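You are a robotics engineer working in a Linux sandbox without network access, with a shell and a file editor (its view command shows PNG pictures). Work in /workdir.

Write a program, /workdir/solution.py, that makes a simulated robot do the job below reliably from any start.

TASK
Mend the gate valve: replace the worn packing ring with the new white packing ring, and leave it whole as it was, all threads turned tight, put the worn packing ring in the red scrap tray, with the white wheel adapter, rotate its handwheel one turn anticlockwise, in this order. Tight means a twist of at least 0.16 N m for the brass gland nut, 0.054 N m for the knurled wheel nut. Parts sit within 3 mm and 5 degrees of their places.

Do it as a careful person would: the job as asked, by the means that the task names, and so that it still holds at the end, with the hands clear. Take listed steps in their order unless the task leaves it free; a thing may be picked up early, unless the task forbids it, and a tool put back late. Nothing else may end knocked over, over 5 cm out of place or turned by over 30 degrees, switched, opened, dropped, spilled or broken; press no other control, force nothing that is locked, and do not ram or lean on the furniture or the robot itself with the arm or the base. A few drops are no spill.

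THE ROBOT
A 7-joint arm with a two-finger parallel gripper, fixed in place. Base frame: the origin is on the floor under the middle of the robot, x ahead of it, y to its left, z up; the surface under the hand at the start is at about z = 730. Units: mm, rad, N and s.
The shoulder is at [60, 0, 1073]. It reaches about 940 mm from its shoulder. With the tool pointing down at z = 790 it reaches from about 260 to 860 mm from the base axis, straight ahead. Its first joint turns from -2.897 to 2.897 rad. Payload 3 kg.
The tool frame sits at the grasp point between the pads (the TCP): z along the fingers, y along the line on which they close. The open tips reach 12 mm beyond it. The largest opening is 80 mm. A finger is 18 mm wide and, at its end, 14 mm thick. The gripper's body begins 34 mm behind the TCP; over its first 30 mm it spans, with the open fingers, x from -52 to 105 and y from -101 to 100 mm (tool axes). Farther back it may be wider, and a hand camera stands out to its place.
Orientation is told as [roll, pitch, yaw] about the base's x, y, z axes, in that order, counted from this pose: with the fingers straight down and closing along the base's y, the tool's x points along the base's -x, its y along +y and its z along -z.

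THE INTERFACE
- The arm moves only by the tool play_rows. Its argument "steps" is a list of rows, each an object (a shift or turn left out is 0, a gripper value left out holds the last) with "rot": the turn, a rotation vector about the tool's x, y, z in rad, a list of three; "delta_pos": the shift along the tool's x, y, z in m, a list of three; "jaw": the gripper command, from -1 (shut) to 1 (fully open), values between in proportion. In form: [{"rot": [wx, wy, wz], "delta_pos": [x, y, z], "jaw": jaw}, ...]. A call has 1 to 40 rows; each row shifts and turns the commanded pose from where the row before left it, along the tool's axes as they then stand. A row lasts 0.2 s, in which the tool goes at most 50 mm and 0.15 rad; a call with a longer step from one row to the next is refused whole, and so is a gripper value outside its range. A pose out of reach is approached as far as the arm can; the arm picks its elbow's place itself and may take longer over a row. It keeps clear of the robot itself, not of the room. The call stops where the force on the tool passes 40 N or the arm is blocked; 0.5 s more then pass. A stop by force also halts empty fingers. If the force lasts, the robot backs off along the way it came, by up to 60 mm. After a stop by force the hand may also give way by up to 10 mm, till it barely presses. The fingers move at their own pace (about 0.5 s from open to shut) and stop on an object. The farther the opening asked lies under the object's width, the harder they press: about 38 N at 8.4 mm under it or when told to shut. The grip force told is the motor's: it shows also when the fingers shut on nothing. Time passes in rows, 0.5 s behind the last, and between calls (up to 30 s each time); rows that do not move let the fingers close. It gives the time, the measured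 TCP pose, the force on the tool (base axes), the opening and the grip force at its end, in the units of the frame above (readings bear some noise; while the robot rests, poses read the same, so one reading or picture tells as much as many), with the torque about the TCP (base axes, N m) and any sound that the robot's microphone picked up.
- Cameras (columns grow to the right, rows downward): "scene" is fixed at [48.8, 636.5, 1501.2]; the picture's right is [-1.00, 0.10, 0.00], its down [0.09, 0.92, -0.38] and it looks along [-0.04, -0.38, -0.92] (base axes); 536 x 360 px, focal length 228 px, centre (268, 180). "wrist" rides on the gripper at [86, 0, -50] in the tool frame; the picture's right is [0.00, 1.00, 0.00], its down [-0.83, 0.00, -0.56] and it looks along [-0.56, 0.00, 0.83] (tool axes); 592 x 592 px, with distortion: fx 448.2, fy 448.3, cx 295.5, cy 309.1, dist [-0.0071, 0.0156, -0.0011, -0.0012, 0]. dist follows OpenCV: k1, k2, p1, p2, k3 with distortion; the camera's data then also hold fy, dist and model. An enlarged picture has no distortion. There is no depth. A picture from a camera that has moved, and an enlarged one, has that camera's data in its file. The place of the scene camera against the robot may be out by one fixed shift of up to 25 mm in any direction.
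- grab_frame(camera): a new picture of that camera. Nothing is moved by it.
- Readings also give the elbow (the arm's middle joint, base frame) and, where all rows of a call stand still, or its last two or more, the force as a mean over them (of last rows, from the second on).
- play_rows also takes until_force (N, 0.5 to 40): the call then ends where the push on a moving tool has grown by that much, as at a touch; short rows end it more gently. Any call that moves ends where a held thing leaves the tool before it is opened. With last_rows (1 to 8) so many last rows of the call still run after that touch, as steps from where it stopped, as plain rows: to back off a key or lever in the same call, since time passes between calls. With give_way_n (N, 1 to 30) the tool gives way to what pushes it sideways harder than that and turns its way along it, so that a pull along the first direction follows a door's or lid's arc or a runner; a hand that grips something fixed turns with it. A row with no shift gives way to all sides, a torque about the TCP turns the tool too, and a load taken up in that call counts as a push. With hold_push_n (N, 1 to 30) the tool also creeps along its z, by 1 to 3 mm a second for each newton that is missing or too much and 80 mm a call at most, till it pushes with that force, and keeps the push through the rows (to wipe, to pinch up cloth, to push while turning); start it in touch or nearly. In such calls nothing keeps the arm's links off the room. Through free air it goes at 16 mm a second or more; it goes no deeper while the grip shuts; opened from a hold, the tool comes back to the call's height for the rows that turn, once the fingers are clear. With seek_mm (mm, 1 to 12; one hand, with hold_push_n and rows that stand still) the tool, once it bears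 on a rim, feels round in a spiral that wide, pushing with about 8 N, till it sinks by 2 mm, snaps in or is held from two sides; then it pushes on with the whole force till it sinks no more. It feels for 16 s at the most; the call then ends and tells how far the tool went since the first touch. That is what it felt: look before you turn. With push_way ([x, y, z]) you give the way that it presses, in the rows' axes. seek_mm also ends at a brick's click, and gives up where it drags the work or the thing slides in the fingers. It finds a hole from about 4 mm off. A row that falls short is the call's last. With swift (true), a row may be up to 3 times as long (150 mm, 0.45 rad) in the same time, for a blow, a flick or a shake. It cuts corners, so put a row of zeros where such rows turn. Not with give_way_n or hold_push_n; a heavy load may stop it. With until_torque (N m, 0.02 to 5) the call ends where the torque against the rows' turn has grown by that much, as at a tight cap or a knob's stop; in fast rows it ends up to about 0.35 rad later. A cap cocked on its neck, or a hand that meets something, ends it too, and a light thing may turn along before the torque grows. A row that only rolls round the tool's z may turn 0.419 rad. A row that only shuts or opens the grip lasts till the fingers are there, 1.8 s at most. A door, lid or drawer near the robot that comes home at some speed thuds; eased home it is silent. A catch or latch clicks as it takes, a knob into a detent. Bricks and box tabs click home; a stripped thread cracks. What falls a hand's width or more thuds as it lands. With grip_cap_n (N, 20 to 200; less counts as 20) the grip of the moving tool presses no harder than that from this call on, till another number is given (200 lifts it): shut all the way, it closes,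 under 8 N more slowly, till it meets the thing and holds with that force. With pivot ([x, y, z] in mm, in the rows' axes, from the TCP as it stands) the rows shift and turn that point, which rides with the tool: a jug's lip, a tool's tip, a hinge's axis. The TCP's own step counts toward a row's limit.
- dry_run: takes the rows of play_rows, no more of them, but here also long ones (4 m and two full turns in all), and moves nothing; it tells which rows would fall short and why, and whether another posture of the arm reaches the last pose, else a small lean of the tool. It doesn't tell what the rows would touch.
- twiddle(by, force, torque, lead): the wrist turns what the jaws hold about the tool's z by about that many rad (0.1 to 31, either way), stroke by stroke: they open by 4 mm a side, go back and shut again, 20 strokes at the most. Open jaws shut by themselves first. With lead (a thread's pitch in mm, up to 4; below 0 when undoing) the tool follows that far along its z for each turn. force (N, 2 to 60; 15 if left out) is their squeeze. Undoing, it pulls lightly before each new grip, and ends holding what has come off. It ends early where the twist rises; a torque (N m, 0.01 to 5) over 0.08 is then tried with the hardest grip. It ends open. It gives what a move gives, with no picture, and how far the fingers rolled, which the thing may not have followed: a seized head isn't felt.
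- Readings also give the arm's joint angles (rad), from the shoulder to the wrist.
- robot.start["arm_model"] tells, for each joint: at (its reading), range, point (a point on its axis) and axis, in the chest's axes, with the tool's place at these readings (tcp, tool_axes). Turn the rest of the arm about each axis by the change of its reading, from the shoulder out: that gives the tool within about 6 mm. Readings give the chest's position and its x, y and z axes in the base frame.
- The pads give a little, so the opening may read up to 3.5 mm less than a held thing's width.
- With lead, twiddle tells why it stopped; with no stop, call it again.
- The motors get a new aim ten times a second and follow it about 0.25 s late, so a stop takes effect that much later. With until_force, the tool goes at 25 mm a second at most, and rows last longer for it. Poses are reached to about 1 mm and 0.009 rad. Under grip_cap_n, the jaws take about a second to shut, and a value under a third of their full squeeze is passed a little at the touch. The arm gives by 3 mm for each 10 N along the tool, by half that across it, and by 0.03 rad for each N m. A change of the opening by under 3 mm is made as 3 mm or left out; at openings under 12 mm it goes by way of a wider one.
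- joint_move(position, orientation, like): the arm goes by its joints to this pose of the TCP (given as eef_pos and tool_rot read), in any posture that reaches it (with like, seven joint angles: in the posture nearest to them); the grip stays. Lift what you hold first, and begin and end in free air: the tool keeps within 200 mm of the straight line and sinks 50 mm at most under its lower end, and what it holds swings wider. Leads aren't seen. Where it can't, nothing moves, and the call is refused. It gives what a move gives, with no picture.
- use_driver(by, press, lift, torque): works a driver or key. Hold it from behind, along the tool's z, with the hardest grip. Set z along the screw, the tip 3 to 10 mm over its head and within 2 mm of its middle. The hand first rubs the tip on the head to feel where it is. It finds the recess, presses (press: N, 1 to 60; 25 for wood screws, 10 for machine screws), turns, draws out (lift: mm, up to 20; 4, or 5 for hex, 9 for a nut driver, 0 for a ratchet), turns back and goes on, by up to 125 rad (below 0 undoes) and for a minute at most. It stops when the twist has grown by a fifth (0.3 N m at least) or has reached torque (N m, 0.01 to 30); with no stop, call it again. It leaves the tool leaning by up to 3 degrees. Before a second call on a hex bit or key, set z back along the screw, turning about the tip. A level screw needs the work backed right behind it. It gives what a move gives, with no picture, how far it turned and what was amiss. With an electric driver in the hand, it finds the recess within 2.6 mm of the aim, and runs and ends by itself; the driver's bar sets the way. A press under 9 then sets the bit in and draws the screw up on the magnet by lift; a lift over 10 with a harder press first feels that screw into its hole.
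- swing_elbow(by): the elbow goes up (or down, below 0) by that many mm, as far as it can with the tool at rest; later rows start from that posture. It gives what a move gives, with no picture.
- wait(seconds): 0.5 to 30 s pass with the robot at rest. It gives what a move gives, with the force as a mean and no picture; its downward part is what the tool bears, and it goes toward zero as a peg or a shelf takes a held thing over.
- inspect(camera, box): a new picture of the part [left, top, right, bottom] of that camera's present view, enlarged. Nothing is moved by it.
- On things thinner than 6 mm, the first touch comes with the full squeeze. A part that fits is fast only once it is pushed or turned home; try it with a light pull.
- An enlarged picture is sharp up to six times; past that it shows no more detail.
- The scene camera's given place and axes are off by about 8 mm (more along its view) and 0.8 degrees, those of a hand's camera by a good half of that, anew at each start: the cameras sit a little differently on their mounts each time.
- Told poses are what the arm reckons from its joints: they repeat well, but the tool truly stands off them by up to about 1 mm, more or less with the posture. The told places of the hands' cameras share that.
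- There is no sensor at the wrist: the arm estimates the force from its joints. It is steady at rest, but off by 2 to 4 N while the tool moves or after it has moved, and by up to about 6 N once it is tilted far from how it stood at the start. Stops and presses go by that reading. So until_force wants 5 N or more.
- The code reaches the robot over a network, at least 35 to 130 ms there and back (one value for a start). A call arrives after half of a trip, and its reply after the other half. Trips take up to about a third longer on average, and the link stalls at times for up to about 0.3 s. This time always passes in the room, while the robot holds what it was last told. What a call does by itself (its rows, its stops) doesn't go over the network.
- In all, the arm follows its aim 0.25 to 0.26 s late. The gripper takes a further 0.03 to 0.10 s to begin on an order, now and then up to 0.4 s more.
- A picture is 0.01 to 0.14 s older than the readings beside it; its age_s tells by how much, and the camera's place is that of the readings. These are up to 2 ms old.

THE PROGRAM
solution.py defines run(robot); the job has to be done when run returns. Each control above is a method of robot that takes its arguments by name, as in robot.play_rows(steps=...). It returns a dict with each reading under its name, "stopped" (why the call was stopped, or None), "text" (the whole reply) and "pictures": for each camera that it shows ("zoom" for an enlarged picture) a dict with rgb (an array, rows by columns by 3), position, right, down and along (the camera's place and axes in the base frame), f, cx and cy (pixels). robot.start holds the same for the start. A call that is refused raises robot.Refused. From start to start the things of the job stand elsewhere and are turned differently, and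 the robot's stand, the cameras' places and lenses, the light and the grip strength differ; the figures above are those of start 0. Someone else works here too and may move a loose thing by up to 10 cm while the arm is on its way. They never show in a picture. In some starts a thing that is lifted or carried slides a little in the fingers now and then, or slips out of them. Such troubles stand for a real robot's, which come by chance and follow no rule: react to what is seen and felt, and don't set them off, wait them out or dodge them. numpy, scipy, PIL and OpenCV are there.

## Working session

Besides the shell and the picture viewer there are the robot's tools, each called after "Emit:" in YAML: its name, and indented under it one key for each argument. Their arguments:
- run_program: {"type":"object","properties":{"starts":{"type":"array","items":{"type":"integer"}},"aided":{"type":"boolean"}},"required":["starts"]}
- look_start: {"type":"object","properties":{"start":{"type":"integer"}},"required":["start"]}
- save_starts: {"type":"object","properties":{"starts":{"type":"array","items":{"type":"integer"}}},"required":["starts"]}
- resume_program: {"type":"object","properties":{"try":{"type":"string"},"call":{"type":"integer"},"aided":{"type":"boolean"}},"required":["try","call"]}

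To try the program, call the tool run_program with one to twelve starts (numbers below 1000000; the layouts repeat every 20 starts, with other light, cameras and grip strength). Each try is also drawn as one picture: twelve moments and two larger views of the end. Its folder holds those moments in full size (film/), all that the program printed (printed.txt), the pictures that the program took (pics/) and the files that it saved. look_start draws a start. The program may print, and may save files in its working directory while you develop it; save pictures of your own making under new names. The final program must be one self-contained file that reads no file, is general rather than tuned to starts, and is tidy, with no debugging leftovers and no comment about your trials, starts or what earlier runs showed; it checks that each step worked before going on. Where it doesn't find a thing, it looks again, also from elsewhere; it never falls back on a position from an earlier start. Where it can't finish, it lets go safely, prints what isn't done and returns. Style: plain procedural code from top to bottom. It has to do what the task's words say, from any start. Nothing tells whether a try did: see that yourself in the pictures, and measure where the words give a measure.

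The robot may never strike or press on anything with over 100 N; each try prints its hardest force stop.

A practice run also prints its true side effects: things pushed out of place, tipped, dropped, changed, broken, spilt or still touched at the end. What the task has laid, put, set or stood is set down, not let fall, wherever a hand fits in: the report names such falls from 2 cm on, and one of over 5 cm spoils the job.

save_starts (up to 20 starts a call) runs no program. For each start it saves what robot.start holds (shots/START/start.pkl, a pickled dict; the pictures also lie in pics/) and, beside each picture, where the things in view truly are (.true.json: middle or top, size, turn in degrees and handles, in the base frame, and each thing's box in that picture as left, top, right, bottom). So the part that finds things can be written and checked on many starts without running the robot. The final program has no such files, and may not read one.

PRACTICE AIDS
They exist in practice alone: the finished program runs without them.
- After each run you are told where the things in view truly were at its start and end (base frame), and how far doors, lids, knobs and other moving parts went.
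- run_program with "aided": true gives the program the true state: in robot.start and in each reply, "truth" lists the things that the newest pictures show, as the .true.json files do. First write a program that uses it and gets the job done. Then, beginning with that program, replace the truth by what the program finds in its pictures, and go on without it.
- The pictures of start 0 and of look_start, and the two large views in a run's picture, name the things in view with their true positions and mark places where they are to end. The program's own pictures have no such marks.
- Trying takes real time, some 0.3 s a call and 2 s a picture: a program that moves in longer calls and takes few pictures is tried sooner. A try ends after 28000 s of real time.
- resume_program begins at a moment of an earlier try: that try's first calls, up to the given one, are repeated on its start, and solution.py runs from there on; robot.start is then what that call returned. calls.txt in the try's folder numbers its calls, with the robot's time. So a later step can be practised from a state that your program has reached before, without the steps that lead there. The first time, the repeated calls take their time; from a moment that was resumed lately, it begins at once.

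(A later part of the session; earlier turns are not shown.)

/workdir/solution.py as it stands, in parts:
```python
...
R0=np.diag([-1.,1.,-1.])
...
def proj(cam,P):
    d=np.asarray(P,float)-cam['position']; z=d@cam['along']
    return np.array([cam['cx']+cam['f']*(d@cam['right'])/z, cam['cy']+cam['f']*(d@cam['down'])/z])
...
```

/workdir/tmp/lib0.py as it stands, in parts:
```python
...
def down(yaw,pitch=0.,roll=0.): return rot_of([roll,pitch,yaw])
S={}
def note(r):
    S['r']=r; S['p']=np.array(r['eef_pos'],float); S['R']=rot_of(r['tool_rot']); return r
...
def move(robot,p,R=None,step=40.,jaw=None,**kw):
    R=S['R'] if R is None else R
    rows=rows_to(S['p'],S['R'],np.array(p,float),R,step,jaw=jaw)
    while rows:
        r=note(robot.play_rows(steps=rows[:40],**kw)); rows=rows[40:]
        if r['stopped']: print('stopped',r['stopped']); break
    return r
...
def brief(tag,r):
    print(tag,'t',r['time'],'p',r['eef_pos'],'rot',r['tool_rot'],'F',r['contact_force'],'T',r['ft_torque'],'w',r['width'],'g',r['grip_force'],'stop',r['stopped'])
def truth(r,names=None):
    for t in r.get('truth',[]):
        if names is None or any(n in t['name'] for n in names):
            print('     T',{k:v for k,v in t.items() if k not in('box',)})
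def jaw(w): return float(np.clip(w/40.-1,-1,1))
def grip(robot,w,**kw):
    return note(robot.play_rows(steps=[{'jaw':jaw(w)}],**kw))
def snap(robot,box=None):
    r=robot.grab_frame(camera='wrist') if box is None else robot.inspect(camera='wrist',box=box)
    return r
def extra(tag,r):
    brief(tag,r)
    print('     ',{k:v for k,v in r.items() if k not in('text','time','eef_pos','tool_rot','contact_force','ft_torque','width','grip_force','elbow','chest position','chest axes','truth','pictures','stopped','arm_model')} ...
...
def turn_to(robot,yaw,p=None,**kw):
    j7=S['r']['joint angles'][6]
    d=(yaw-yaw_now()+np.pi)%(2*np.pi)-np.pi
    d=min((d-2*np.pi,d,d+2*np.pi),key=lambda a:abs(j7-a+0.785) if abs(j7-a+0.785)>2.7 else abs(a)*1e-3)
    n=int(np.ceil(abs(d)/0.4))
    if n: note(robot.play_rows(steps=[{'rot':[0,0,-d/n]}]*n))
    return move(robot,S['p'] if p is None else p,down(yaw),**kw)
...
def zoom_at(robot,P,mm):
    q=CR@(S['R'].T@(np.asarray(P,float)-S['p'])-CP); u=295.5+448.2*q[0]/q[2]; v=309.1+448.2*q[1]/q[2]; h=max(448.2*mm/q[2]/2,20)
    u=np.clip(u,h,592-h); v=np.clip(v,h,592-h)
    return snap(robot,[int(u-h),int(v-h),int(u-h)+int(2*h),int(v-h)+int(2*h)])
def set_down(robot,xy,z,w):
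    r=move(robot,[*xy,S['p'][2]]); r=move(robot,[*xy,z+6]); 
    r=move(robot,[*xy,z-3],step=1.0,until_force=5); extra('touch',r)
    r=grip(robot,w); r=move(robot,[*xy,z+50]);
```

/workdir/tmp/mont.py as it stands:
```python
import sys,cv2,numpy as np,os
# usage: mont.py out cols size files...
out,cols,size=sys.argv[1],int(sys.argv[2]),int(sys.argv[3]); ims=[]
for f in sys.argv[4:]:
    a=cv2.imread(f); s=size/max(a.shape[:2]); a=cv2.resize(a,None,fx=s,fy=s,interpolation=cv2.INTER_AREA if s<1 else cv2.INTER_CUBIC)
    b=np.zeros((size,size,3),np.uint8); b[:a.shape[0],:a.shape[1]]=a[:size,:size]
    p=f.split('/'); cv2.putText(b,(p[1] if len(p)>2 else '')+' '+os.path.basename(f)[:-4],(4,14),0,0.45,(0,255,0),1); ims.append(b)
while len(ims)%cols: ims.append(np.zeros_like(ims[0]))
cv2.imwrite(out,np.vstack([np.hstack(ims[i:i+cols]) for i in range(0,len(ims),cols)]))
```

Emit:
resume_program:
  try: "007_start3"
  call: 54
  aided: true

```text
start 3: the program ran to its end; ended at 284 s after 40 calls; force stops 1, the hardest at 40 N; side effects: packing worn is still touched; picture: runs/008_start3/film.png
truly, at the start (base frame, mm): white packing ring middle [465.0, 250.0, 748.0], turned -90.0 degrees; brass gland nut middle [445.0, -20.0, 824.0], turned -90.0 degrees; red practice handwheel middle [445.0, -20.0, 855.0], turned -90.0 degrees; knurled wheel nut middle [445.0, -20.0, 866.0], turned -90.0 degrees; red scrap tray top [617.0, 48.0, 734.0], turned 130.0 degrees; white wheel adapter middle [583.0, -197.0, 760.0], turned -97.0 degrees; brass valve stem middle [445.0, -20.0, 839.0], turned to -0.0 degrees (shut 0.0, open 1440.0); red scrap tray middle [617.0, 48.0, 743.0], turned 130.0 degrees; leaflet middle [816.0, -53.0, 863.0], turned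 -90.0 degrees
truly, at the end (base frame, mm): white packing ring middle [465.0, 250.0, 748.0], turned -90.0 degrees; brass gland ring middle [540.0, -120.0, 733.0], turned -90.0 degrees; brass gland nut middle [541.0, -60.0, 743.0], turned 90.0 degrees; red practice handwheel middle [330.0, -38.0, 735.0], turned -180.0 degrees; knurled wheel nut middle [340.0, -131.0, 737.0], turned -109.0 degrees; worn packing ring middle [445.0, -20.0, 886.0], turned -90.0 degrees; red scrap tray top [617.0, 48.0, 734.0], turned 130.0 degrees; white wheel adapter middle [583.0, -197.0, 760.0], turned -97.0 degrees; brass valve stem middle [445.0, -20.0, 839.0], turned to 0.0 degrees (shut 0.0, open 1440.0); red scrap tray middle [617.0, 48.0, 743.0], turned 130.0 degrees; leaflet middle [816.0, -53.0, 863.0], turned -90.0 degrees
truly, parts that move: brass valve stem turns from 0 (shut) to 1440 (open) degrees: -0 at the start, -0 to -0 on the way, 0 at the end
se is now the measured one
palm t 275.1 p [445.0, -20.4, 835.6] rot [0.0, 0.002, -0.002] F [-0.7, 0.0, -0.2] T [-0.11, -0.12, 0.09] w 30.0 g 0.0 stop stopped in row 21: the force on the tool passed its limit at 40 N (the readings are from after the stop); the commanded pose is now the measured one
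      {'joint angles': [-1.71, -0.414, 1.84, 2.698, 0.916, 0.511, -0.695], "joints allow a turn about the tool's z of": [2.967, -3.491], 'stops so far': '1, the hardest at 40 N', 'stopped in row 21': 'the force on the tool passed its limit at 40 N (the readings are from after the stop); the commanded pose is now the measured one'}
palm t 276.1 p [445.1, -20.4, 835.7] rot [0.0, 0.002, -0.002] F [-0.5, 0.1, -0.1] T [-0.12, -0.1, 0.1] w 30.0 g 0.1 stop None
      {'joint angles': [-1.709, -0.415, 1.84, 2.698, 0.916, 0.511, -0.695], "joints allow a turn about the tool's z of": [2.967, -3.491], 'stops so far': '1, the hardest at 40 N'}
g t 277.7 p [445.1, -20.3, 835.7] rot [0.0, 0.002, -0.002] F [-0.4, 0.2, -0.2] T [-0.09, -0.08, 0.08] w 14.3 g 17.1 stop None
      {'mean force': [-0.42, 0.26, -0.14], 'joint angles': [-1.709, -0.414, 1.84, 2.698, 0.916, 0.511, -0.695], "joints allow a turn about the tool's z of": [2.967, -3.491], 'stops so far': '1, the hardest at 40 N'}
up t 280.4 p [445.2, -20.0, 844.9] rot [0.0, 0.002, -0.002] F [-0.7, 0.4, 1.6] T [-0.1, -0.14, -0.07] w 14.3 g 18.2 stop None
      {'joint angles': [-1.635, -0.41, 1.756, 2.705, 0.881, 0.532, -0.668], "joints allow a turn about the tool's z of": [2.967, -3.491], 'stops so far': '1, the hardest at 40 N'}
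     T {'name': 'white packing ring', 'centre': [465.0, 250.0, 748.0], 'size': [15.0, 15.0, 8.0], 'yaw': -90.0, 'tilt': 0, 'foot_top_z': [744.0, 752.0]}
     T {'name': 'worn packing ring', 'centre': [445.0, -20.0, 831.0], 'size': [15.0, 15.0, 8.0], 'yaw': -90.0, 'tilt': 0, 'foot_top_z': [827.0, 835.0]}
up t 284.1 p [444.7, -19.8, 899.7] rot [0.0, 0.002, -0.002] F [1.2, -1.0, 0.4] T [0.18, 0.06, -0.1] w 14.3 g 18.3 stop None
      {'joint angles': [-1.285, -0.511, 1.356, 2.712, 0.805, 0.723, -0.62], "joints allow a turn about the tool's z of": [2.967, -3.491], 'stops so far': '1, the hardest at 40 N'}
     T {'name': 'white packing ring', 'centre': [465.0, 250.0, 748.0], 'size': [15.0, 15.0, 8.0], 'yaw': -90.0, 'tilt': 0, 'foot_top_z': [744.0, 752.0]}
     T {'name': 'worn packing ring', 'centre': [445.0, -20.0, 886.0], 'size': [15.0, 15.0, 8.0], 'yaw': -90.0, 'tilt': 0, 'foot_top_z': [882.0, 890.0]}
```

```bash
cd /workdir; grep -v "^      {" runs/008_start3/printed.txt | head -16| cut -c1-230; grep -A1 "^jm" runs/008_start3/printed.txt | cut -c1-200; tail -40 runs/008_start3/calls.txt | awk '{printf "%s:%s ",$1,substr($4,1,4)}'; P=runs/008_start3/pics; python3 tmp/mont.py tmp/a.png 4 450 $(ls $P/*.png | tail -13 | grep -v xx | head -13 | tail -12)
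```

```text
stopped stopped in row 9: the force on the tool changed by as much as was asked; the commanded pose now lies on the row's line, as far along as the tool got
touch t 236.2 p [539.5, -60.2, 754.5] rot [-0.002, 0.0, -0.005] F [-0.8, -0.6, 0.4] T [0.07, -0.02, 0.11] w 23.8 g 23.9 stop stopped in row 9: the force on the tool changed by as much as was asked; the commanded pose now lies on t
     T {'name': 'brass gland nut', 'centre': [541.0, -60.0, 743.0], 'size': [24.0, 28.0, 26.0], 'yaw': 90.0, 'tilt': 0, 'foot_top_z': [730.0, 756.0]}
jm t 243.2 p [444.9, -19.9, 949.8] rot [0.002, -0.002, 0.002] F [0.3, 0.3, 0.2] T [0.06, 0.04, 0.05] w 44.8 g 0.0 stop None
side t 248.4 p [399.8, -20.2, 849.6] rot [-0.005, -0.698, 0.0] F [0.6, 1.9, 0.5] T [-0.2, 0.1, 0.06] w 79.8 g 0.1 stop None
a t 253.4 p [444.7, -19.9, 838.0] rot [0.0, 0.003, -0.002] F [-0.6, 0.4, -0.1] T [-0.01, -0.01, 0.11] w 31.4 g 0.1 stop None
g t 255.0 p [444.6, -19.7, 838.1] rot [0.0, 0.003, -0.002] F [-0.7, 0.6, 0.0] T [-0.02, -0.03, 0.1] w 14.8 g 20.0 stop None
up t 258.9 p [445.3, -20.1, 900.8] rot [0.0, 0.003, -0.002] F [0.4, -0.8, 0.4] T [0.14, 0.13, -0.07] w 14.8 g 19.9 stop None
     T {'name': 'white packing ring', 'centre': [465.0, 250.0, 748.0], 'size': [15.0, 15.0, 8.0], 'yaw': -90.0, 'tilt': 0, 'foot_top_z': [744.0, 752.0]}
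     T {'name': 'brass gland ring', 'centre': [445.0, -20.0, 892.0], 'size': [16.0, 16.0, 7.0], 'yaw': -90.0, 'tilt': 0, 'foot_top_z': [888.0, 896.0]}
stopped stopped in row 7: the force on the tool changed by as much as was asked; the commanded pose now lies on the row's line, as far along as the tool got
touch t 263.8 p [539.9, -119.3, 741.6] rot [0.0, 0.003, -0.002] F [-0.6, -0.9, 0.2] T [0.14, -0.03, 0.17] w 14.8 g 20.1 stop stopped in row 7: the force on the tool changed by as much as was asked; the commanded pose now lies on t
     T {'name': 'white packing ring', 'centre': [465.0, 250.0, 748.0], 'size': [15.0, 15.0, 8.0], 'yaw': -90.0, 'tilt': 0, 'foot_top_z': [744.0, 752.0]}
     T {'name': 'brass gland ring', 'centre': [540.0, -120.0, 733.0], 'size': [16.0, 16.0, 7.0], 'yaw': -90.0, 'tilt': 0, 'foot_top_z': [730.0, 737.0]}
stopped stopped in row 21: the force on the tool passed its limit at 40 N (the readings are from after the stop); the commanded pose is now the measured one
palm t 275.1 p [445.0, -20.4, 835.6] rot [0.0, 0.002, -0.002] F [-0.7, 0.0, -0.2] T [-0.11, -0.12, 0.09] w 30.0 g 0.0 stop stopped in row 21: the force on the tool passed its limit at 40 N (the readings are from after the stop); t
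jm t 243.2 p [444.9, -19.9, 949.8] rot [0.002, -0.002, 0.002] F [0.3, 0.3, 0.2] T [0.06, 0.04, 0.05] w 44.8 g 0.0 stop None
      {'joint angles': [-0.089, -0.291, 0.04, 2.74, 0.021, 0.691, -0.07]}
55:play 56:play 57:play 58:play 59:play 60:insp 61:play 62:join 63:play 64:insp 65:play 66:insp 67:insp 68:play 69:play 70:play 71:insp 72:play 73:insp 74:play 75:insp 76:play 77:play 78:play 79:play 80:play 81:insp 82:play 83:play 84:insp 85:play 86:play 87:play 88:insp 89:play 90:insp 91:play 92:insp 93:play 94:insp 
```

View /workdir/tmp/a.png

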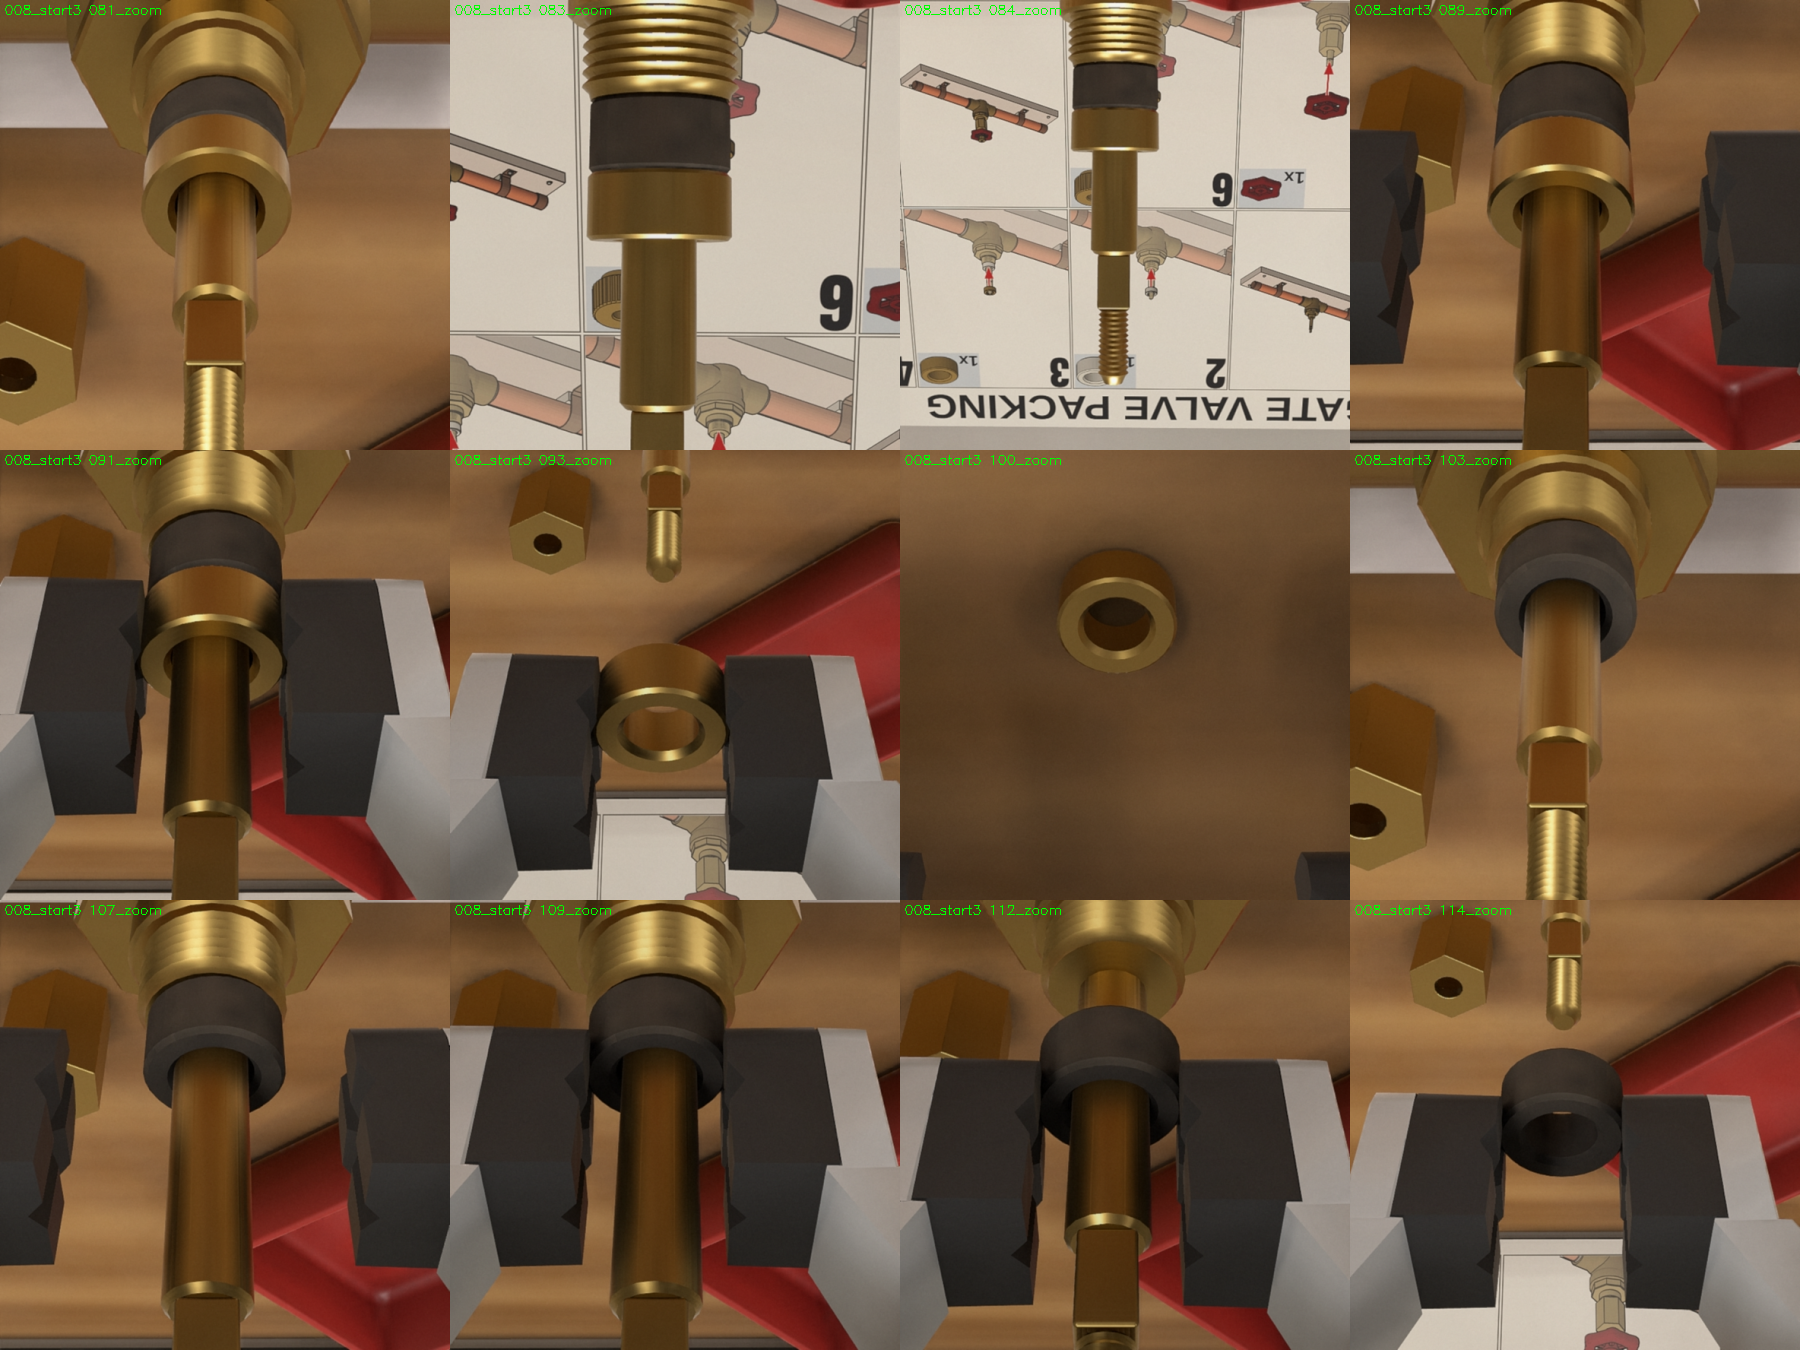

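```bash
cd /workdir; cat >> tmp/lib0.py <<'E'
def fine(robot,p,R,n=3,**kw):
    r=move(robot,p,R,**kw)
    for i in range(n):
        if np.linalg.norm(S['p']-p)<0.35: break
        r=move(robot,p,R)
    return r
def pick(robot,xy,z,w,yaw=0,cap=20):
    move(robot,[*S['p'][:2],920]); turn_to(robot,yaw,[*xy,920],jaw=jaw(w)); move(robot,[*xy,z+25]); r=fine(robot,np.array([*xy,z]),down(yaw),step=8); brief('at',r)
    r=grip(robot,0,grip_cap_n=cap); brief('g',r); move(robot,[*xy,z+20],step=6); r=move(robot,[*xy,920])
E
cat tmp/lib0.py > solution.py; cat >> solution.py <<'E'
def run(robot):
    note(robot.start)
    V=np.array([445,-20.])
    set_down(robot,[525,-5],747.5,35); r=zoom_at(robot,[525,-5,735],60); truth(r,['worn'])
    move(robot,[525,-5,950])
    r=note(robot.joint_move(position=[465,250,950],orientation=[0,0,0],like=[0.5,-0.2,0,2.7,0,0.6,0.5])); extra('jm',r)
    pick(robot,[465,250],758,30)
    r=fine(robot,np.array([*V,895]),down(0)); brief('over',r); r=zoom_at(robot,[*V,878],50); truth(r,['white pack'])
    r=move(robot,[*V,838],step=2,until_force=6); extra('down',r);  r=zoom_at(robot,[*V,828],50); truth(r,['white pack'])
    r=grip(robot,30); extra('rel',r); r=zoom_at(robot,[*V,828],50); truth(r,['white pack'])
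    pick(robot,[540,-120],743.5,30)
    r=fine(robot,np.array([*V,895]),down(0)); brief('over',r); r=zoom_at(robot,[*V,878],50); truth(r,['gland ring'])
    r=move(robot,[*V,840],step=2,until_force=6); extra('down',r);  truth(r,['gland ring'])
    r=grip(robot,30); extra('rel',r); r=zoom_at(robot,[*V,828],50); truth(r,['ring'])
    pick(robot,[541,-60],757,45,cap=40)
    r=fine(robot,np.array([*V,905]),down(0)); brief('over',r); r=zoom_at(robot,[*V,885],60); truth(r,['gland nut'])
    r=move(robot,[*V,838],step=2,until_force=6); extra('down',r); r=snap(robot); truth(r,['gland nut'])
    for i in range(4):
        r=note(robot.twiddle(by=31,force=30,lead=1.5,torque=0.25)); extra('tw',r); 
        r=snap(robot); truth(r,['gland nut','stem'])
        if S['r']['stopped']: break
E
```

```text
(no output)
```

Emit:
resume_program:
  try: "008_start3"
  call: 93
  aided: true

```text
start 3: the program ran to its end; ended at 379 s after 60 calls; force stops 2, the hardest at 40 N; side effects: practice stem is still touched; picture: runs/009_start3/film.png
truly, at the start (base frame, mm): white packing ring middle [465.0, 250.0, 748.0], turned -90.0 degrees; brass gland nut middle [445.0, -20.0, 824.0], turned -90.0 degrees; red practice handwheel middle [445.0, -20.0, 855.0], turned -90.0 degrees; knurled wheel nut middle [445.0, -20.0, 866.0], turned -90.0 degrees; red scrap tray top [617.0, 48.0, 734.0], turned 130.0 degrees; white wheel adapter middle [583.0, -197.0, 760.0], turned -97.0 degrees; brass valve stem middle [445.0, -20.0, 839.0], turned to -0.0 degrees (shut 0.0, open 1440.0); red scrap tray middle [617.0, 48.0, 743.0], turned 130.0 degrees; leaflet middle [816.0, -53.0, 863.0], turned -90.0 degrees
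truly, at the end (base frame, mm): brass gland nut middle [445.0, -20.0, 828.0], turned -14.0 degrees; red practice handwheel middle [330.0, -38.0, 735.0], turned -180.0 degrees; knurled wheel nut middle [340.0, -131.0, 737.0], turned -109.0 degrees; worn packing ring middle [521.0, 1.0, 734.0], turned -91.0 degrees; red scrap tray top [617.0, 48.0, 734.0], turned 130.0 degrees; white wheel adapter middle [583.0, -197.0, 760.0], turned -97.0 degrees; brass valve stem middle [445.0, -20.0, 839.0], turned to 0.0 degrees (shut 0.0, open 1440.0); red scrap tray middle [617.0, 48.0, 743.0], turned 130.0 degrees; leaflet middle [816.0, -53.0, 863.0], turned -90.0 degrees
truly, parts that move: brass valve stem turns from 0 (shut) to 1440 (open) degrees: -0 at the start, -0 to -0 on the way, 0 at the end
22.0], 'size': [15.0, 15.0, 8.0], 'yaw': -123.0, 'tilt': 0, 'foot_top_z': [818.0, 826.0]}
     T {'name': 'brass gland ring', 'centre': [445.0, -20.0, 829.0], 'size': [16.0, 16.0, 7.0], 'yaw': -59.0, 'tilt': 0, 'foot_top_z': [826.0, 833.0]}
     T {'name': 'worn packing ring', 'centre': [521.0, 1.0, 734.0], 'size': [15.0, 15.0, 8.0], 'yaw': -91.0, 'tilt': 0, 'foot_top_z': [730.0, 738.0]}
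at t 349.1 p [541.3, -59.7, 757.1] rot [-0.004, -0.007, 0.0] F [0.1, -0.1, 0.5] T [0.0, 0.06, 0.07] w 44.8 g 0.1 stop None
g t 350.6 p [541.2, -59.8, 757.1] rot [-0.004, -0.007, 0.0] F [-0.1, -0.8, 1.5] T [0.13, 0.05, 0.1] w 23.5 g 41.1 stop None
over t 354.6 p [445.1, -20.2, 904.8] rot [0.0, -0.003, 0.0] F [0.5, -0.5, 0.6] T [0.16, 0.17, 0.02] w 23.5 g 41.0 stop None
     T {'name': 'brass gland nut', 'centre': [447.0, -21.0, 891.0], 'size': [24.0, 28.0, 26.0], 'yaw': 90.0, 'tilt': 1, 'foot_top_z': [878.0, 905.0]}
stopped stopped in row 18: the force on the tool changed by as much as was asked; the commanded pose now lies on the row's line, as far along as the tool got
down t 358.9 p [445.2, -20.0, 873.8] rot [0.0, -0.002, 0.0] F [-0.4, -1.0, -0.5] T [0.01, 0.08, 0.05] w 23.5 g 40.7 stop stopped in row 18: the force on the tool changed by as much as was asked; the commanded pose now lies on the row's line, as far along as the tool got
      {'joint angles': [0.141, -0.072, -0.201, 2.775, -0.033, 0.435, -0.03], "joints allow a turn about the tool's z of": [2.094, -3.665], 'stops so far': '2, the hardest at 40 N', 'stopped in row 18': "the force on the tool changed by as much as was asked; the commanded pose now lies on the row's line, as far along as the tool got"}
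     T {'name': 'brass gland nut', 'centre': [447.0, -21.0, 860.0], 'size': [24.0, 28.0, 26.0], 'yaw': 90.0, 'tilt': 1, 'foot_top_z': [847.0, 874.0]}
tw t 378.9 p [444.9, -19.7, 870.8] rot [-0.002, 0.0, 1.402] F [0.2, 0.2, -0.4] T [0.16, 0.03, 0.12] w 4.5 g 24.9 stop the grip shut on nothing
      {'mean force': [-0.42, 0.07, -0.28], 'joint angles': [0.185, -0.061, -0.244, 2.775, -0.035, 0.426, -1.429], 'stops so far': '2, the hardest at 40 N', 'fingers rolled': 1.745, 'strokes': 2}
     T {'name': 'brass gland nut', 'centre': [445.0, -20.0, 828.0], 'size': [24.0, 28.0, 26.0], 'yaw': -14.0, 'tilt': 0, 'foot_top_z': [815.0, 841.0]}
     T {'name': 'brass valve stem', 'centre': [445.0, -20.0, 839.0], 'moves': 'turns', 'axis': [0.0, 0.0, 1.0], 'pivot': [445.0, -20.0, 850.0], 'now': 0.0, 'shut_open': [0.0, 1440.0]}
```

```bash
cd /workdir; grep -v "^      {" runs/009_start3/printed.txt | head -28| cut -c1-200; tail -60 runs/009_start3/calls.txt | awk '{printf "%s:%s ",$1,substr($4,1,4)}'; P=runs/009_start3/pics; python3 tmp/mont.py tmp/a.png 4 400 $(ls $P/*.png | tail -8)
```

```text
stopped stopped in row 4: the force on the tool passed its limit at 40 N (the readings are from after the stop); the commanded pose is now the measured one
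stopped stopped in row 3: the force on the tool changed by as much as was asked; the commanded pose now lies on the row's line, as far along as the tool got
touch t 288.9 p [524.7, -4.3, 761.4] rot [-0.005, 0.017, -0.003] F [0.8, -0.4, 0.7] T [0.08, 0.03, 0.08] w 14.3 g 17.6 stop stopped in row 3: the force on the tool changed by as much as was asked; the
     T {'name': 'worn packing ring', 'centre': [521.0, 1.0, 734.0], 'size': [15.0, 15.0, 8.0], 'yaw': -91.0, 'tilt': 0, 'foot_top_z': [730.0, 738.0]}
jm t 296.4 p [464.7, 249.8, 949.6] rot [-0.004, -0.002, 0.002] F [-0.6, -1.0, 0.1] T [0.15, -0.16, 0.05] w 35.3 g 0.0 stop None
at t 302.1 p [465.1, 250.2, 758.1] rot [-0.004, -0.002, 0.0] F [0.3, -0.6, 0.6] T [0.09, 0.09, 0.06] w 30.2 g 0.0 stop None
g t 303.6 p [464.8, 250.5, 758.1] rot [0.005, 0.0, 0.002] F [0.4, -0.5, 0.4] T [0.12, 0.03, 0.03] w 14.6 g 18.3 stop None
over t 311.0 p [444.7, -20.0, 895.2] rot [-0.005, -0.002, 0.007] F [-0.1, -0.9, 0.2] T [0.14, -0.02, 0.05] w 14.0 g 21.1 stop None
     T {'name': 'white packing ring', 'centre': [445.0, -21.0, 885.0], 'size': [15.0, 15.0, 8.0], 'yaw': -123.0, 'tilt': 0, 'foot_top_z': [881.0, 889.0]}
down t 317.5 p [444.8, -19.9, 837.0] rot [-0.005, -0.002, 0.005] F [-0.5, 1.3, 0.3] T [-0.14, 0.03, 0.02] w 14.0 g 21.4 stop None
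     T {'name': 'white packing ring', 'centre': [445.0, -20.0, 826.0], 'size': [15.0, 15.0, 8.0], 'yaw': -123.0, 'tilt': 0, 'foot_top_z': [822.0, 830.0]}
rel t 318.6 p [444.9, -19.9, 837.1] rot [-0.005, -0.002, 0.005] F [-0.9, 0.9, 0.6] T [-0.14, -0.02, 0.02] w 30.2 g 0.0 stop None
     T {'name': 'white packing ring', 'centre': [445.0, -20.0, 822.0], 'size': [15.0, 15.0, 8.0], 'yaw': -123.0, 'tilt': 0, 'foot_top_z': [818.0, 826.0]}
at t 327.5 p [539.3, -120.2, 743.0] rot [0.003, 0.0, 0.0] F [-0.3, 0.3, 1.6] T [0.01, 0.05, 0.1] w 30.2 g 0.0 stop None
g t 329.1 p [539.3, -120.2, 743.0] rot [0.003, 0.0, 0.0] F [-0.3, 0.4, 1.4] T [0.01, 0.05, 0.1] w 14.8 g 19.8 stop None
over t 335.6 p [444.9, -19.7, 895.0] rot [0.0, -0.005, -0.002] F [0.7, 0.2, -0.8] T [0.03, 0.04, 0.09] w 13.7 g 19.2 stop None
     T {'name': 'brass gland ring', 'centre': [446.0, -20.0, 885.0], 'size': [16.0, 16.0, 7.0], 'yaw': -67.0, 'tilt': 0, 'foot_top_z': [881.0, 888.0]}
stopped stopped in row 14: the force on the tool changed by as much as was asked; the commanded pose now lies on the row's line, as far along as the tool got
down t 339.2 p [444.5, -19.6, 870.1] rot [0.0, -0.005, -0.002] F [0.2, 0.3, 0.5] T [0.01, -0.04, 0.1] w 13.7 g 19.6 stop stopped in row 14: the force on the tool changed by as much as was asked; the c
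     T {'name': 'brass gland ring', 'centre': [446.0, -20.0, 860.0], 'size': [16.0, 16.0, 7.0], 'yaw': -67.0, 'tilt': 4, 'foot_top_z': [856.0, 864.0]}
rel t 340.3 p [445.3, -20.3, 870.5] rot [0.0, -0.005, -0.002] F [-0.6, -1.0, 1.2] T [0.12, -0.06, 0.1] w 29.7 g 0.0 stop None
     T {'name': 'white packing ring', 'centre': [445.0, -20.0, 822.0], 'size': [15.0, 15.0, 8.0], 'yaw': -123.0, 'tilt': 0, 'foot_top_z': [818.0, 826.0]}
     T {'name': 'brass gland ring', 'centre': [445.0, -20.0, 829.0], 'size': [16.0, 16.0, 7.0], 'yaw': -59.0, 'tilt': 0, 'foot_top_z': [826.0, 833.0]}
     T {'name': 'worn packing ring', 'centre': [521.0, 1.0, 734.0], 'size': [15.0, 15.0, 8.0], 'yaw': -91.0, 'tilt': 0, 'foot_top_z': [730.0, 738.0]}
at t 349.1 p [541.3, -59.7, 757.1] rot [-0.004, -0.007, 0.0] F [0.1, -0.1, 0.5] T [0.0, 0.06, 0.07] w 44.8 g 0.1 stop None
g t 350.6 p [541.2, -59.8, 757.1] rot [-0.004, -0.007, 0.0] F [-0.1, -0.8, 1.5] T [0.13, 0.05, 0.1] w 23.5 g 41.1 stop None
over t 354.6 p [445.1, -20.2, 904.8] rot [0.0, -0.003, 0.0] F [0.5, -0.5, 0.6] T [0.16, 0.17, 0.02] w 23.5 g 41.0 stop None
     T {'name': 'brass gland nut', 'centre': [447.0, -21.0, 891.0], 'size': [24.0, 28.0, 26.0], 'yaw': 90.0, 'tilt': 1, 'foot_top_z': [878.0, 905.0]}
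94:play 95:play 96:play 97:play 98:play 99:insp 100:play 101:join 102:play 103:play 104:play 105:play 106:play 107:play 108:play 109:play 110:play 111:play 112:play 113:play 114:insp 115:play 116:insp 117:play 118:insp 119:play 120:play 121:play 122:play 123:play 124:play 125:play 126:play 127:play 128:play 129:play 130:play 131:play 132:play 133:insp 134:play 135:play 136:insp 137:play 138:play 139:play 140:play 141:play 142:play 143:play 144:play 145:play 146:play 147:play 148:play 149:insp 150:play 151:grab 152:twid 153:grab 
```

View /workdir/tmp/a.png

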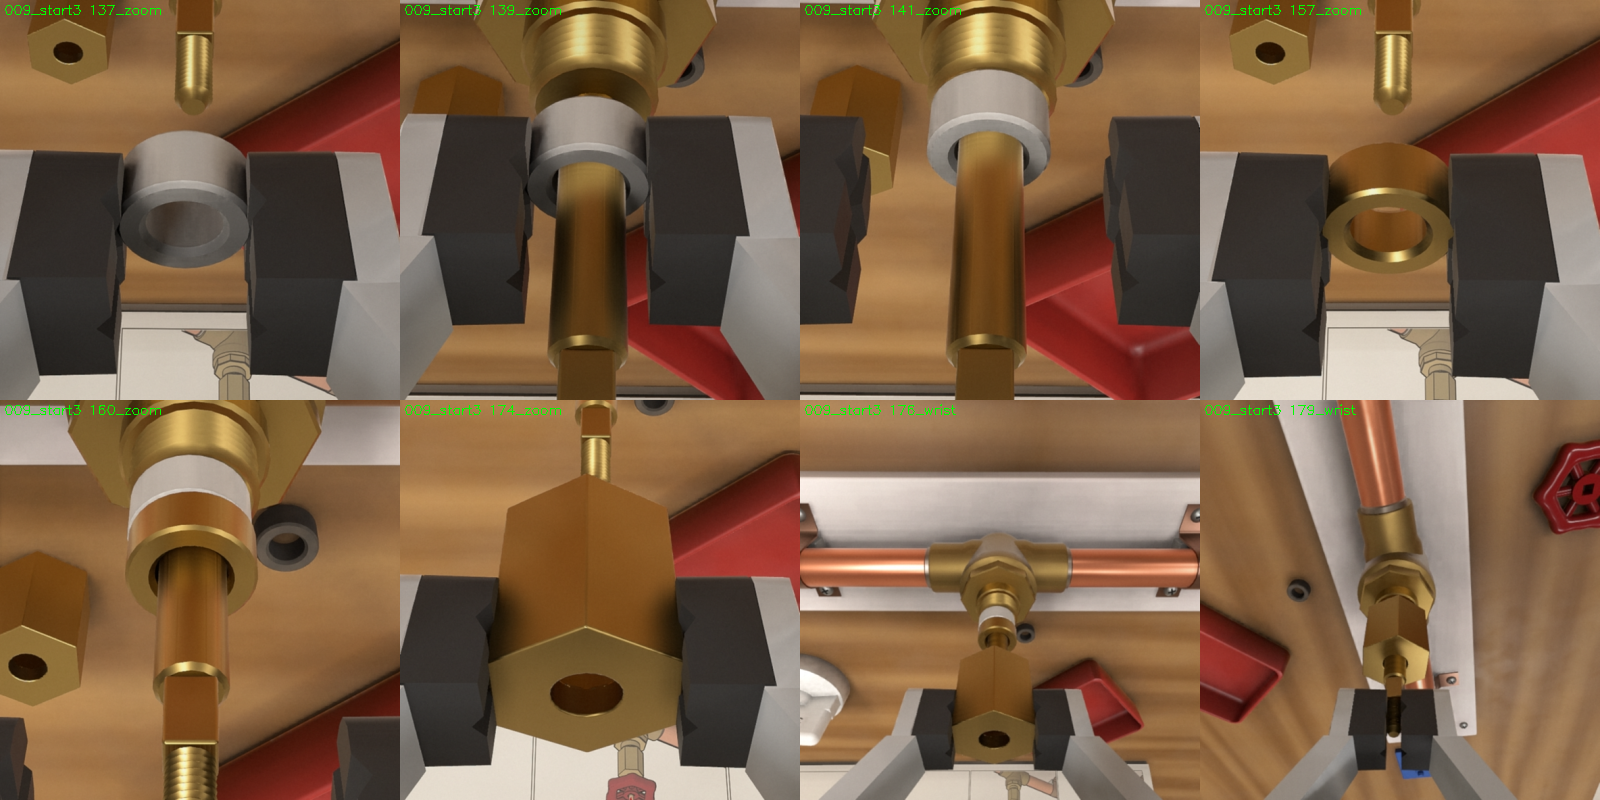

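```bash
cd /workdir; cat tmp/lib0.py > solution.py; cat >> solution.py <<'E'
def run(robot):
    note(robot.start)
    V=np.array([445,-20.])
    r=grip(robot,45); r=turn_to(robot,np.radians(-14+90)); r=fine(robot,np.array([*V,842]),down(np.radians(76)),step=5)
    for i in range(4):
        r=note(robot.twiddle(by=31,force=30,lead=1.5,torque=0.25)); extra('tw',r); 
        r=snap(robot); truth(r,['gland nut','stem'])
        if S['r']['stopped']: break
    r=grip(robot,80); r=move(robot,[*V,900]); r=turn_to(robot,0); r=zoom_at(robot,[*V,835],60)
    pick(robot,[330,-38],743.5,70,cap=40)
    r=turn_to(robot,np.pi/2,[*V,920]); r=fine(robot,np.array([*V,895]),down(np.pi/2)); brief('over',r); r=zoom_at(robot,[*V,878],70); truth(r,['handwheel'])
    r=move(robot,[*V,860],step=1,until_force=8); extra('down',r); r=zoom_at(robot,[*V,860],70); truth(r,['handwheel'])
E
```

```text
(no output)
```

Emit:
resume_program:
  try: "009_start3"
  call: 152
  aided: true

```text
start 3: the program ran to its end; ended at 522 s after 35 calls; force stops 1, the hardest at 40 N; side effects: practice wheel is still touched; picture: runs/010_start3/film.png
truly, at the start (base frame, mm): white packing ring middle [465.0, 250.0, 748.0], turned -90.0 degrees; brass gland nut middle [445.0, -20.0, 824.0], turned -90.0 degrees; red practice handwheel middle [445.0, -20.0, 855.0], turned -90.0 degrees; knurled wheel nut middle [445.0, -20.0, 866.0], turned -90.0 degrees; red scrap tray top [617.0, 48.0, 734.0], turned 130.0 degrees; white wheel adapter middle [583.0, -197.0, 760.0], turned -97.0 degrees; brass valve stem middle [445.0, -20.0, 839.0], turned to -0.0 degrees (shut 0.0, open 1440.0); red scrap tray middle [617.0, 48.0, 743.0], turned 130.0 degrees; leaflet middle [816.0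, -53.0, 863.0], turned -90.0 degrees
truly, at the end (base frame, mm): brass gland nut middle [445.0, -20.0, 824.0], turned -23.0 degrees; red practice handwheel middle [445.0, -20.0, 857.0], turned -90.0 degrees; knurled wheel nut middle [340.0, -131.0, 737.0], turned -109.0 degrees; worn packing ring middle [521.0, 1.0, 734.0], turned -91.0 degrees; red scrap tray top [617.0, 48.0, 734.0], turned 130.0 degrees; white wheel adapter middle [583.0, -197.0, 760.0], turned -97.0 degrees; brass valve stem middle [445.0, -20.0, 839.0], turned to 0.0 degrees (shut 0.0, open 1440.0); red scrap tray middle [617.0, 48.0, 743.0], turned 130.0 degrees; leaflet middle [816.0, -53.0, 863.0], turned -90.0 degrees
truly, parts that move: brass valve stem turns from 0 (shut) to 1440 (open) degrees: -0 at the start, -0 to -0 on the way, 0 at the end
trokes': 7}
     T {'name': 'brass gland nut', 'centre': [445.0, -20.0, 824.0], 'size': [24.0, 28.0, 26.0], 'yaw': -15.0, 'tilt': 0, 'foot_top_z': [811.0, 837.0]}
     T {'name': 'brass valve stem', 'centre': [445.0, -20.0, 839.0], 'moves': 'turns', 'axis': [0.0, 0.0, 1.0], 'pivot': [445.0, -20.0, 850.0], 'now': 0.0, 'shut_open': [0.0, 1440.0]}
tw t 490.6 p [445.4, -19.0, 839.6] rot [0.0, 0.0, 1.182] F [0.2, -0.1, 0.5] T [-0.03, -0.06, 0.13] w 37.5 g 0.1 stop the twist at the wrist rose to the torque asked for
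      {'mean force': [0.18, -0.04, 0.3], 'joint angles': [-0.066, 0.049, 0.017, 2.77, -0.002, 0.323, -1.23], 'stops so far': '2, the hardest at 40 N', 'fingers rolled': 0.035, 'strokes': 2}
     T {'name': 'brass gland nut', 'centre': [445.0, -20.0, 824.0], 'size': [24.0, 28.0, 26.0], 'yaw': -23.0, 'tilt': 0, 'foot_top_z': [811.0, 837.0]}
     T {'name': 'brass valve stem', 'centre': [445.0, -20.0, 839.0], 'moves': 'turns', 'axis': [0.0, 0.0, 1.0], 'pivot': [445.0, -20.0, 850.0], 'now': 0.0, 'shut_open': [0.0, 1440.0]}
at t 504.0 p [330.5, -38.0, 743.1] rot [0.003, 0.0, -0.004] F [-0.2, 0.4, -0.4] T [0.01, 0.05, 0.09] w 69.7 g 0.0 stop None
g t 505.5 p [330.5, -37.9, 742.9] rot [0.003, 0.0, -0.004] F [-0.3, 0.8, -0.3] T [-0.05, 0.06, 0.1] w 48.7 g 41.3 stop None
over t 513.8 p [444.8, -19.8, 894.8] rot [0.002, 0.002, 1.567] F [-0.1, -1.1, -0.3] T [0.13, -0.06, 0.08] w 48.7 g 40.8 stop None
     T {'name': 'red practice handwheel', 'centre': [445.0, -20.0, 887.0], 'size': [58.0, 52.0, 10.0], 'yaw': -90.0, 'tilt': 0, 'foot_top_z': [882.0, 892.0]}
stopped stopped in row 34: the force on the tool changed by as much as was asked; the commanded pose now lies on the row's line, as far along as the tool got
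down t 521.6 p [444.5, -19.9, 864.3] rot [0.002, 0.002, 1.567] F [-0.9, 0.3, 0.3] T [0.01, -0.05, 0.07] w 48.7 g 40.0 stop stopped in row 34: the force on the tool changed by as much as was asked; the commanded pose now lies on the row's line, as far along as the tool got
      {'joint angles': [-1.478, -0.41, 1.581, 2.719, 0.815, 0.578, -2.192], "joints allow a turn about the tool's z of": [4.538, -1.92], 'stops so far': '2, the hardest at 40 N', 'stopped in row 34': "the force on the tool changed by as much as was asked; the commanded pose now lies on the row's line, as far along as the tool got"}
     T {'name': 'red practice handwheel', 'centre': [445.0, -20.0, 857.0], 'size': [58.0, 52.0, 10.0], 'yaw': -90.0, 'tilt': 0, 'foot_top_z': [851.0, 862.0]}
```

```bash
cd /workdir; head -5 runs/010_start3/printed.txt | cut -c1-330; tail -4 runs/010_start3/calls.txt; cat tmp/lib0.py > solution.py; cat >> solution.py <<'E'
def run(robot):
    note(robot.start)
    V=np.array([445,-20.])
    r=note(robot.play_rows(steps=[{}]*10,hold_push_n=15)); extra('push',r); r=zoom_at(robot,[*V,860],70); truth(r,['handwheel'])
    r=grip(robot,80); r=move(robot,[*V,900]); r=zoom_at(robot,[*V,860],70); truth(r,['handwheel'])
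    pick(robot,[340,-131],746,35,cap=30)
    r=fine(robot,np.array([*V,895]),down(0)); brief('over',r); r=zoom_at(robot,[*V,878],50); truth(r,['wheel nut'])
    r=move(robot,[*V,872],step=1,until_force=6); extra('down',r); r=zoom_at(robot,[*V,868],50); truth(r,['wheel nut'])
    for i in range(4):
        r=note(robot.twiddle(by=31,force=20,lead=1.0,torque=0.09)); extra('tw',r); 
        r=snap(robot); truth(r,['wheel nut','stem'])
        if S['r']['stopped']: break
    r=grip(robot,80); r=move(robot,[*V,950]);
    A=[583,-197]
    r=turn_to(robot,np.radians(-97+180),[*A,950]); r=move(robot,[*A,830]); snap(robot)
    r=move(robot,[*A,778],step=10); r=grip(robot,0,grip_cap_n=200); extra('g',r); snap(robot)
    r=move(robot,[*A,950]); r=snap(robot); truth(r,['adapter'])
    r=turn_to(robot,0,[445,-20,950]); r=snap(robot); 
    r=move(robot,[300,-330,1150],down(0,0,-1.9)); extra('show',r)
    r=robot.grab_frame(camera='scene')
E
```

```text
tw t 470.2 p [445.3, -19.3, 839.5] rot [-0.009, 0.005, -1.828] F [0.7, -0.9, 1.2] T [0.07, 0.04, 0.21] w 37.5 g 0.0 stop None
      {'mean force': [0.8, -1.0, 0.82], 'joint angles': [0.101, 0.051, -0.145, 2.765, 0.045, 0.335, 1.74], 'stops so far': '2, the hardest at 40 N', 'fingers rolled': 18.85, 'strokes': 7}
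     T {'name': 'brass gland nut', 'centre': [445.0, -20.0, 824.0], 'size': [24.0, 28.0, 26.0], 'yaw': -15.0, 'tilt': 0, 'foot_top_z': [811.0, 837.0]}
     T {'name': 'brass valve stem', 'centre': [445.0, -20.0, 839.0], 'moves': 'turns', 'axis': [0.0, 0.0, 1.0], 'pivot': [445.0, -20.0, 850.0], 'now': 0.0, 'shut_open': [0.0, 1440.0]}
tw t 490.6 p [445.4, -19.0, 839.6] rot [0.0, 0.0, 1.182] F [0.2, -0.1, 0.5] T [-0.03, -0.06, 0.13] w 37.5 g 0.1 stop the twist at the wrist rose to the torque asked for
184 513.8 s play_rows
185 514.0 s inspect
186 521.6 s play_rows
187 521.7 s inspect
```

```bash
cd /workdir; python3 - <<'E'
s=open('solution.py').read()
s=s[:s.index("    r=move(robot,[300,-330,1150]")]
s+='''    r=move(robot,[445,100,1100])
    P=np.array([380,380,1300.]); C=np.array([242.9,627.9,1358.2]); z=(C-P)/np.linalg.norm(C-P); x=np.array([0,0,1.]); x-=z*(x@z); x/=np.linalg.norm(x)
    R=np.c_[x,np.cross(z,x),z]; rpy=Rot.from_matrix(R@R0.T).as_euler('xyz')
    r=note(robot.joint_move(position=P.tolist(),orientation=rpy.tolist())); extra('show',r)
    r=robot.grab_frame(camera='scene'); c=r['pictures']['scene']; u=proj(c,P+z*40); print(u)
    robot.inspect(camera='scene',box=[int(u[0]-60),int(u[1]-50),int(u[0]+60),int(u[1]+50)])
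'''
open('solution.py','w').write(s)
E
```

```text
(no output)
```

Emit:
resume_program:
  try: "010_start3"
  call: 186
  aided: true

```text
start 3: the program ran to its end; ended at 628 s after 43 calls; force stops 0; side effects: none; picture: runs/011_start3/film.png
truly, at the start (base frame, mm): white packing ring middle [465.0, 250.0, 748.0], turned -90.0 degrees; brass gland nut middle [445.0, -20.0, 824.0], turned -90.0 degrees; red practice handwheel middle [445.0, -20.0, 855.0], turned -90.0 degrees; knurled wheel nut middle [445.0, -20.0, 866.0], turned -90.0 degrees; red scrap tray top [617.0, 48.0, 734.0], turned 130.0 degrees; white wheel adapter middle [583.0, -197.0, 760.0], turned -97.0 degrees; brass valve stem middle [445.0, -20.0, 839.0], turned to -0.0 degrees (shut 0.0, open 1440.0); red scrap tray middle [617.0, 48.0, 743.0], turned 130.0 degrees; leaflet middle [816.0, -53.0, 863.0], turned -90.0 degrees
truly, at the end (base frame, mm): brass gland nut middle [445.0, -20.0, 824.0], turned -25.0 degrees; red practice handwheel middle [445.0, -20.0, 855.0], turned -93.0 degrees; knurled wheel nut middle [445.0, -20.0, 866.0], turned -104.0 degrees; red scrap tray top [617.0, 48.0, 734.0], turned 130.0 degrees; white wheel adapter middle [372.0, 395.0, 1302.0], turned -61.0 degrees
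truly, parts that move: brass valve stem turns from 0 (shut) to 1440 (open) degrees: -0 at the start, -0 to -0 on the way, 0 at the end
, -19.9, 877.8] rot [0.002, -0.002, 0.0] F [2.1, 1.7, 0.2] T [0.1, -0.12, 0.12] w 16.8 g 24.5 stop stopped in row 19: the force on the tool changed by as much as was asked; the commanded pose now lies on the row's line, as far along as the tool got
      {'joint angles': [-1.443, -0.766, 1.55, 2.676, 1.121, 0.881, -0.822], "joints allow a turn about the tool's z of": [2.967, -3.316], 'stops so far': '2, the hardest at 40 N', 'stopped in row 19': "the force on the tool changed by as much as was asked; the commanded pose now lies on the row's line, as far along as the tool got"}
     T {'name': 'knurled wheel nut', 'centre': [445.0, -20.0, 869.0], 'size': [18.0, 17.0, 14.0], 'yaw': -109.0, 'tilt': 0, 'foot_top_z': [862.0, 876.0]}
tw t 588.2 p [445.6, -19.3, 874.4] rot [-0.005, 0.004, -2.625] F [-0.6, -0.7, 0.4] T [0.16, -0.04, 0.09] w 26.9 g 0.1 stop None
      {'mean force': [-0.91, -1.09, 0.65], 'joint angles': [-1.384, -0.354, 1.464, 2.73, 0.71, 0.567, 2.07], 'stops so far': '2, the hardest at 40 N', 'fingers rolled': 18.326, 'strokes': 7}
     T {'name': 'knurled wheel nut', 'centre': [445.0, -20.0, 866.0], 'size': [18.0, 17.0, 14.0], 'yaw': -78.0, 'tilt': 0, 'foot_top_z': [859.0, 873.0]}
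tw t 607.3 p [445.6, -19.8, 874.2] rot [0.002, 0.002, 0.073] F [1.3, 0.0, 1.4] T [0.01, 0.18, 0.06] w 27.7 g 0.0 stop the twist at the wrist rose to the torque asked for
      {'mean force': [1.3, -0.07, 1.41], 'joint angles': [-0.89, -0.103, 0.876, 2.768, 0.187, 0.449, -0.257], 'stops so far': '2, the hardest at 40 N', 'fingers rolled': 0.209, 'strokes': 2}
     T {'name': 'knurled wheel nut', 'centre': [445.0, -20.0, 866.0], 'size': [18.0, 17.0, 14.0], 'yaw': -104.0, 'tilt': 0, 'foot_top_z': [859.0, 873.0]}
g t 617.2 p [583.0, -197.4, 778.0] rot [-0.002, -0.003, 1.445] F [-0.1, 0.0, 0.9] T [-0.08, -0.07, 0.1] w 13.7 g 40.6 stop None
      {'mean force': [-0.08, -0.08, 0.88], 'joint angles': [-0.641, 0.571, 0.253, 2.152, -0.305, 0.452, -1.595], "joints allow a turn about the tool's z of": [4.538, -2.443], 'stops so far': '2, the hardest at 40 N'}
     T {'name': 'white wheel adapter', 'centre': [583.0, -196.0, 932.0], 'size': [72.0, 72.0, 60.0], 'yaw': -97.0, 'tilt': 0, 'foot_top_z': [902.0, 962.0]}
show t 628.1 p [379.7, 380.4, 1299.8] rot [-3.129, 1.372, 2.084] F [0.8, 1.4, -1.1] T [0.11, 0.05, 0.62] w 13.7 g 41.5 stop None
      {'joint angles': [0.991, -0.274, -0.508, 2.281, 1.63, 1.604, 1.105], 'stops so far': '2, the hardest at 40 N'}
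[348.88449327 113.45442842]
```

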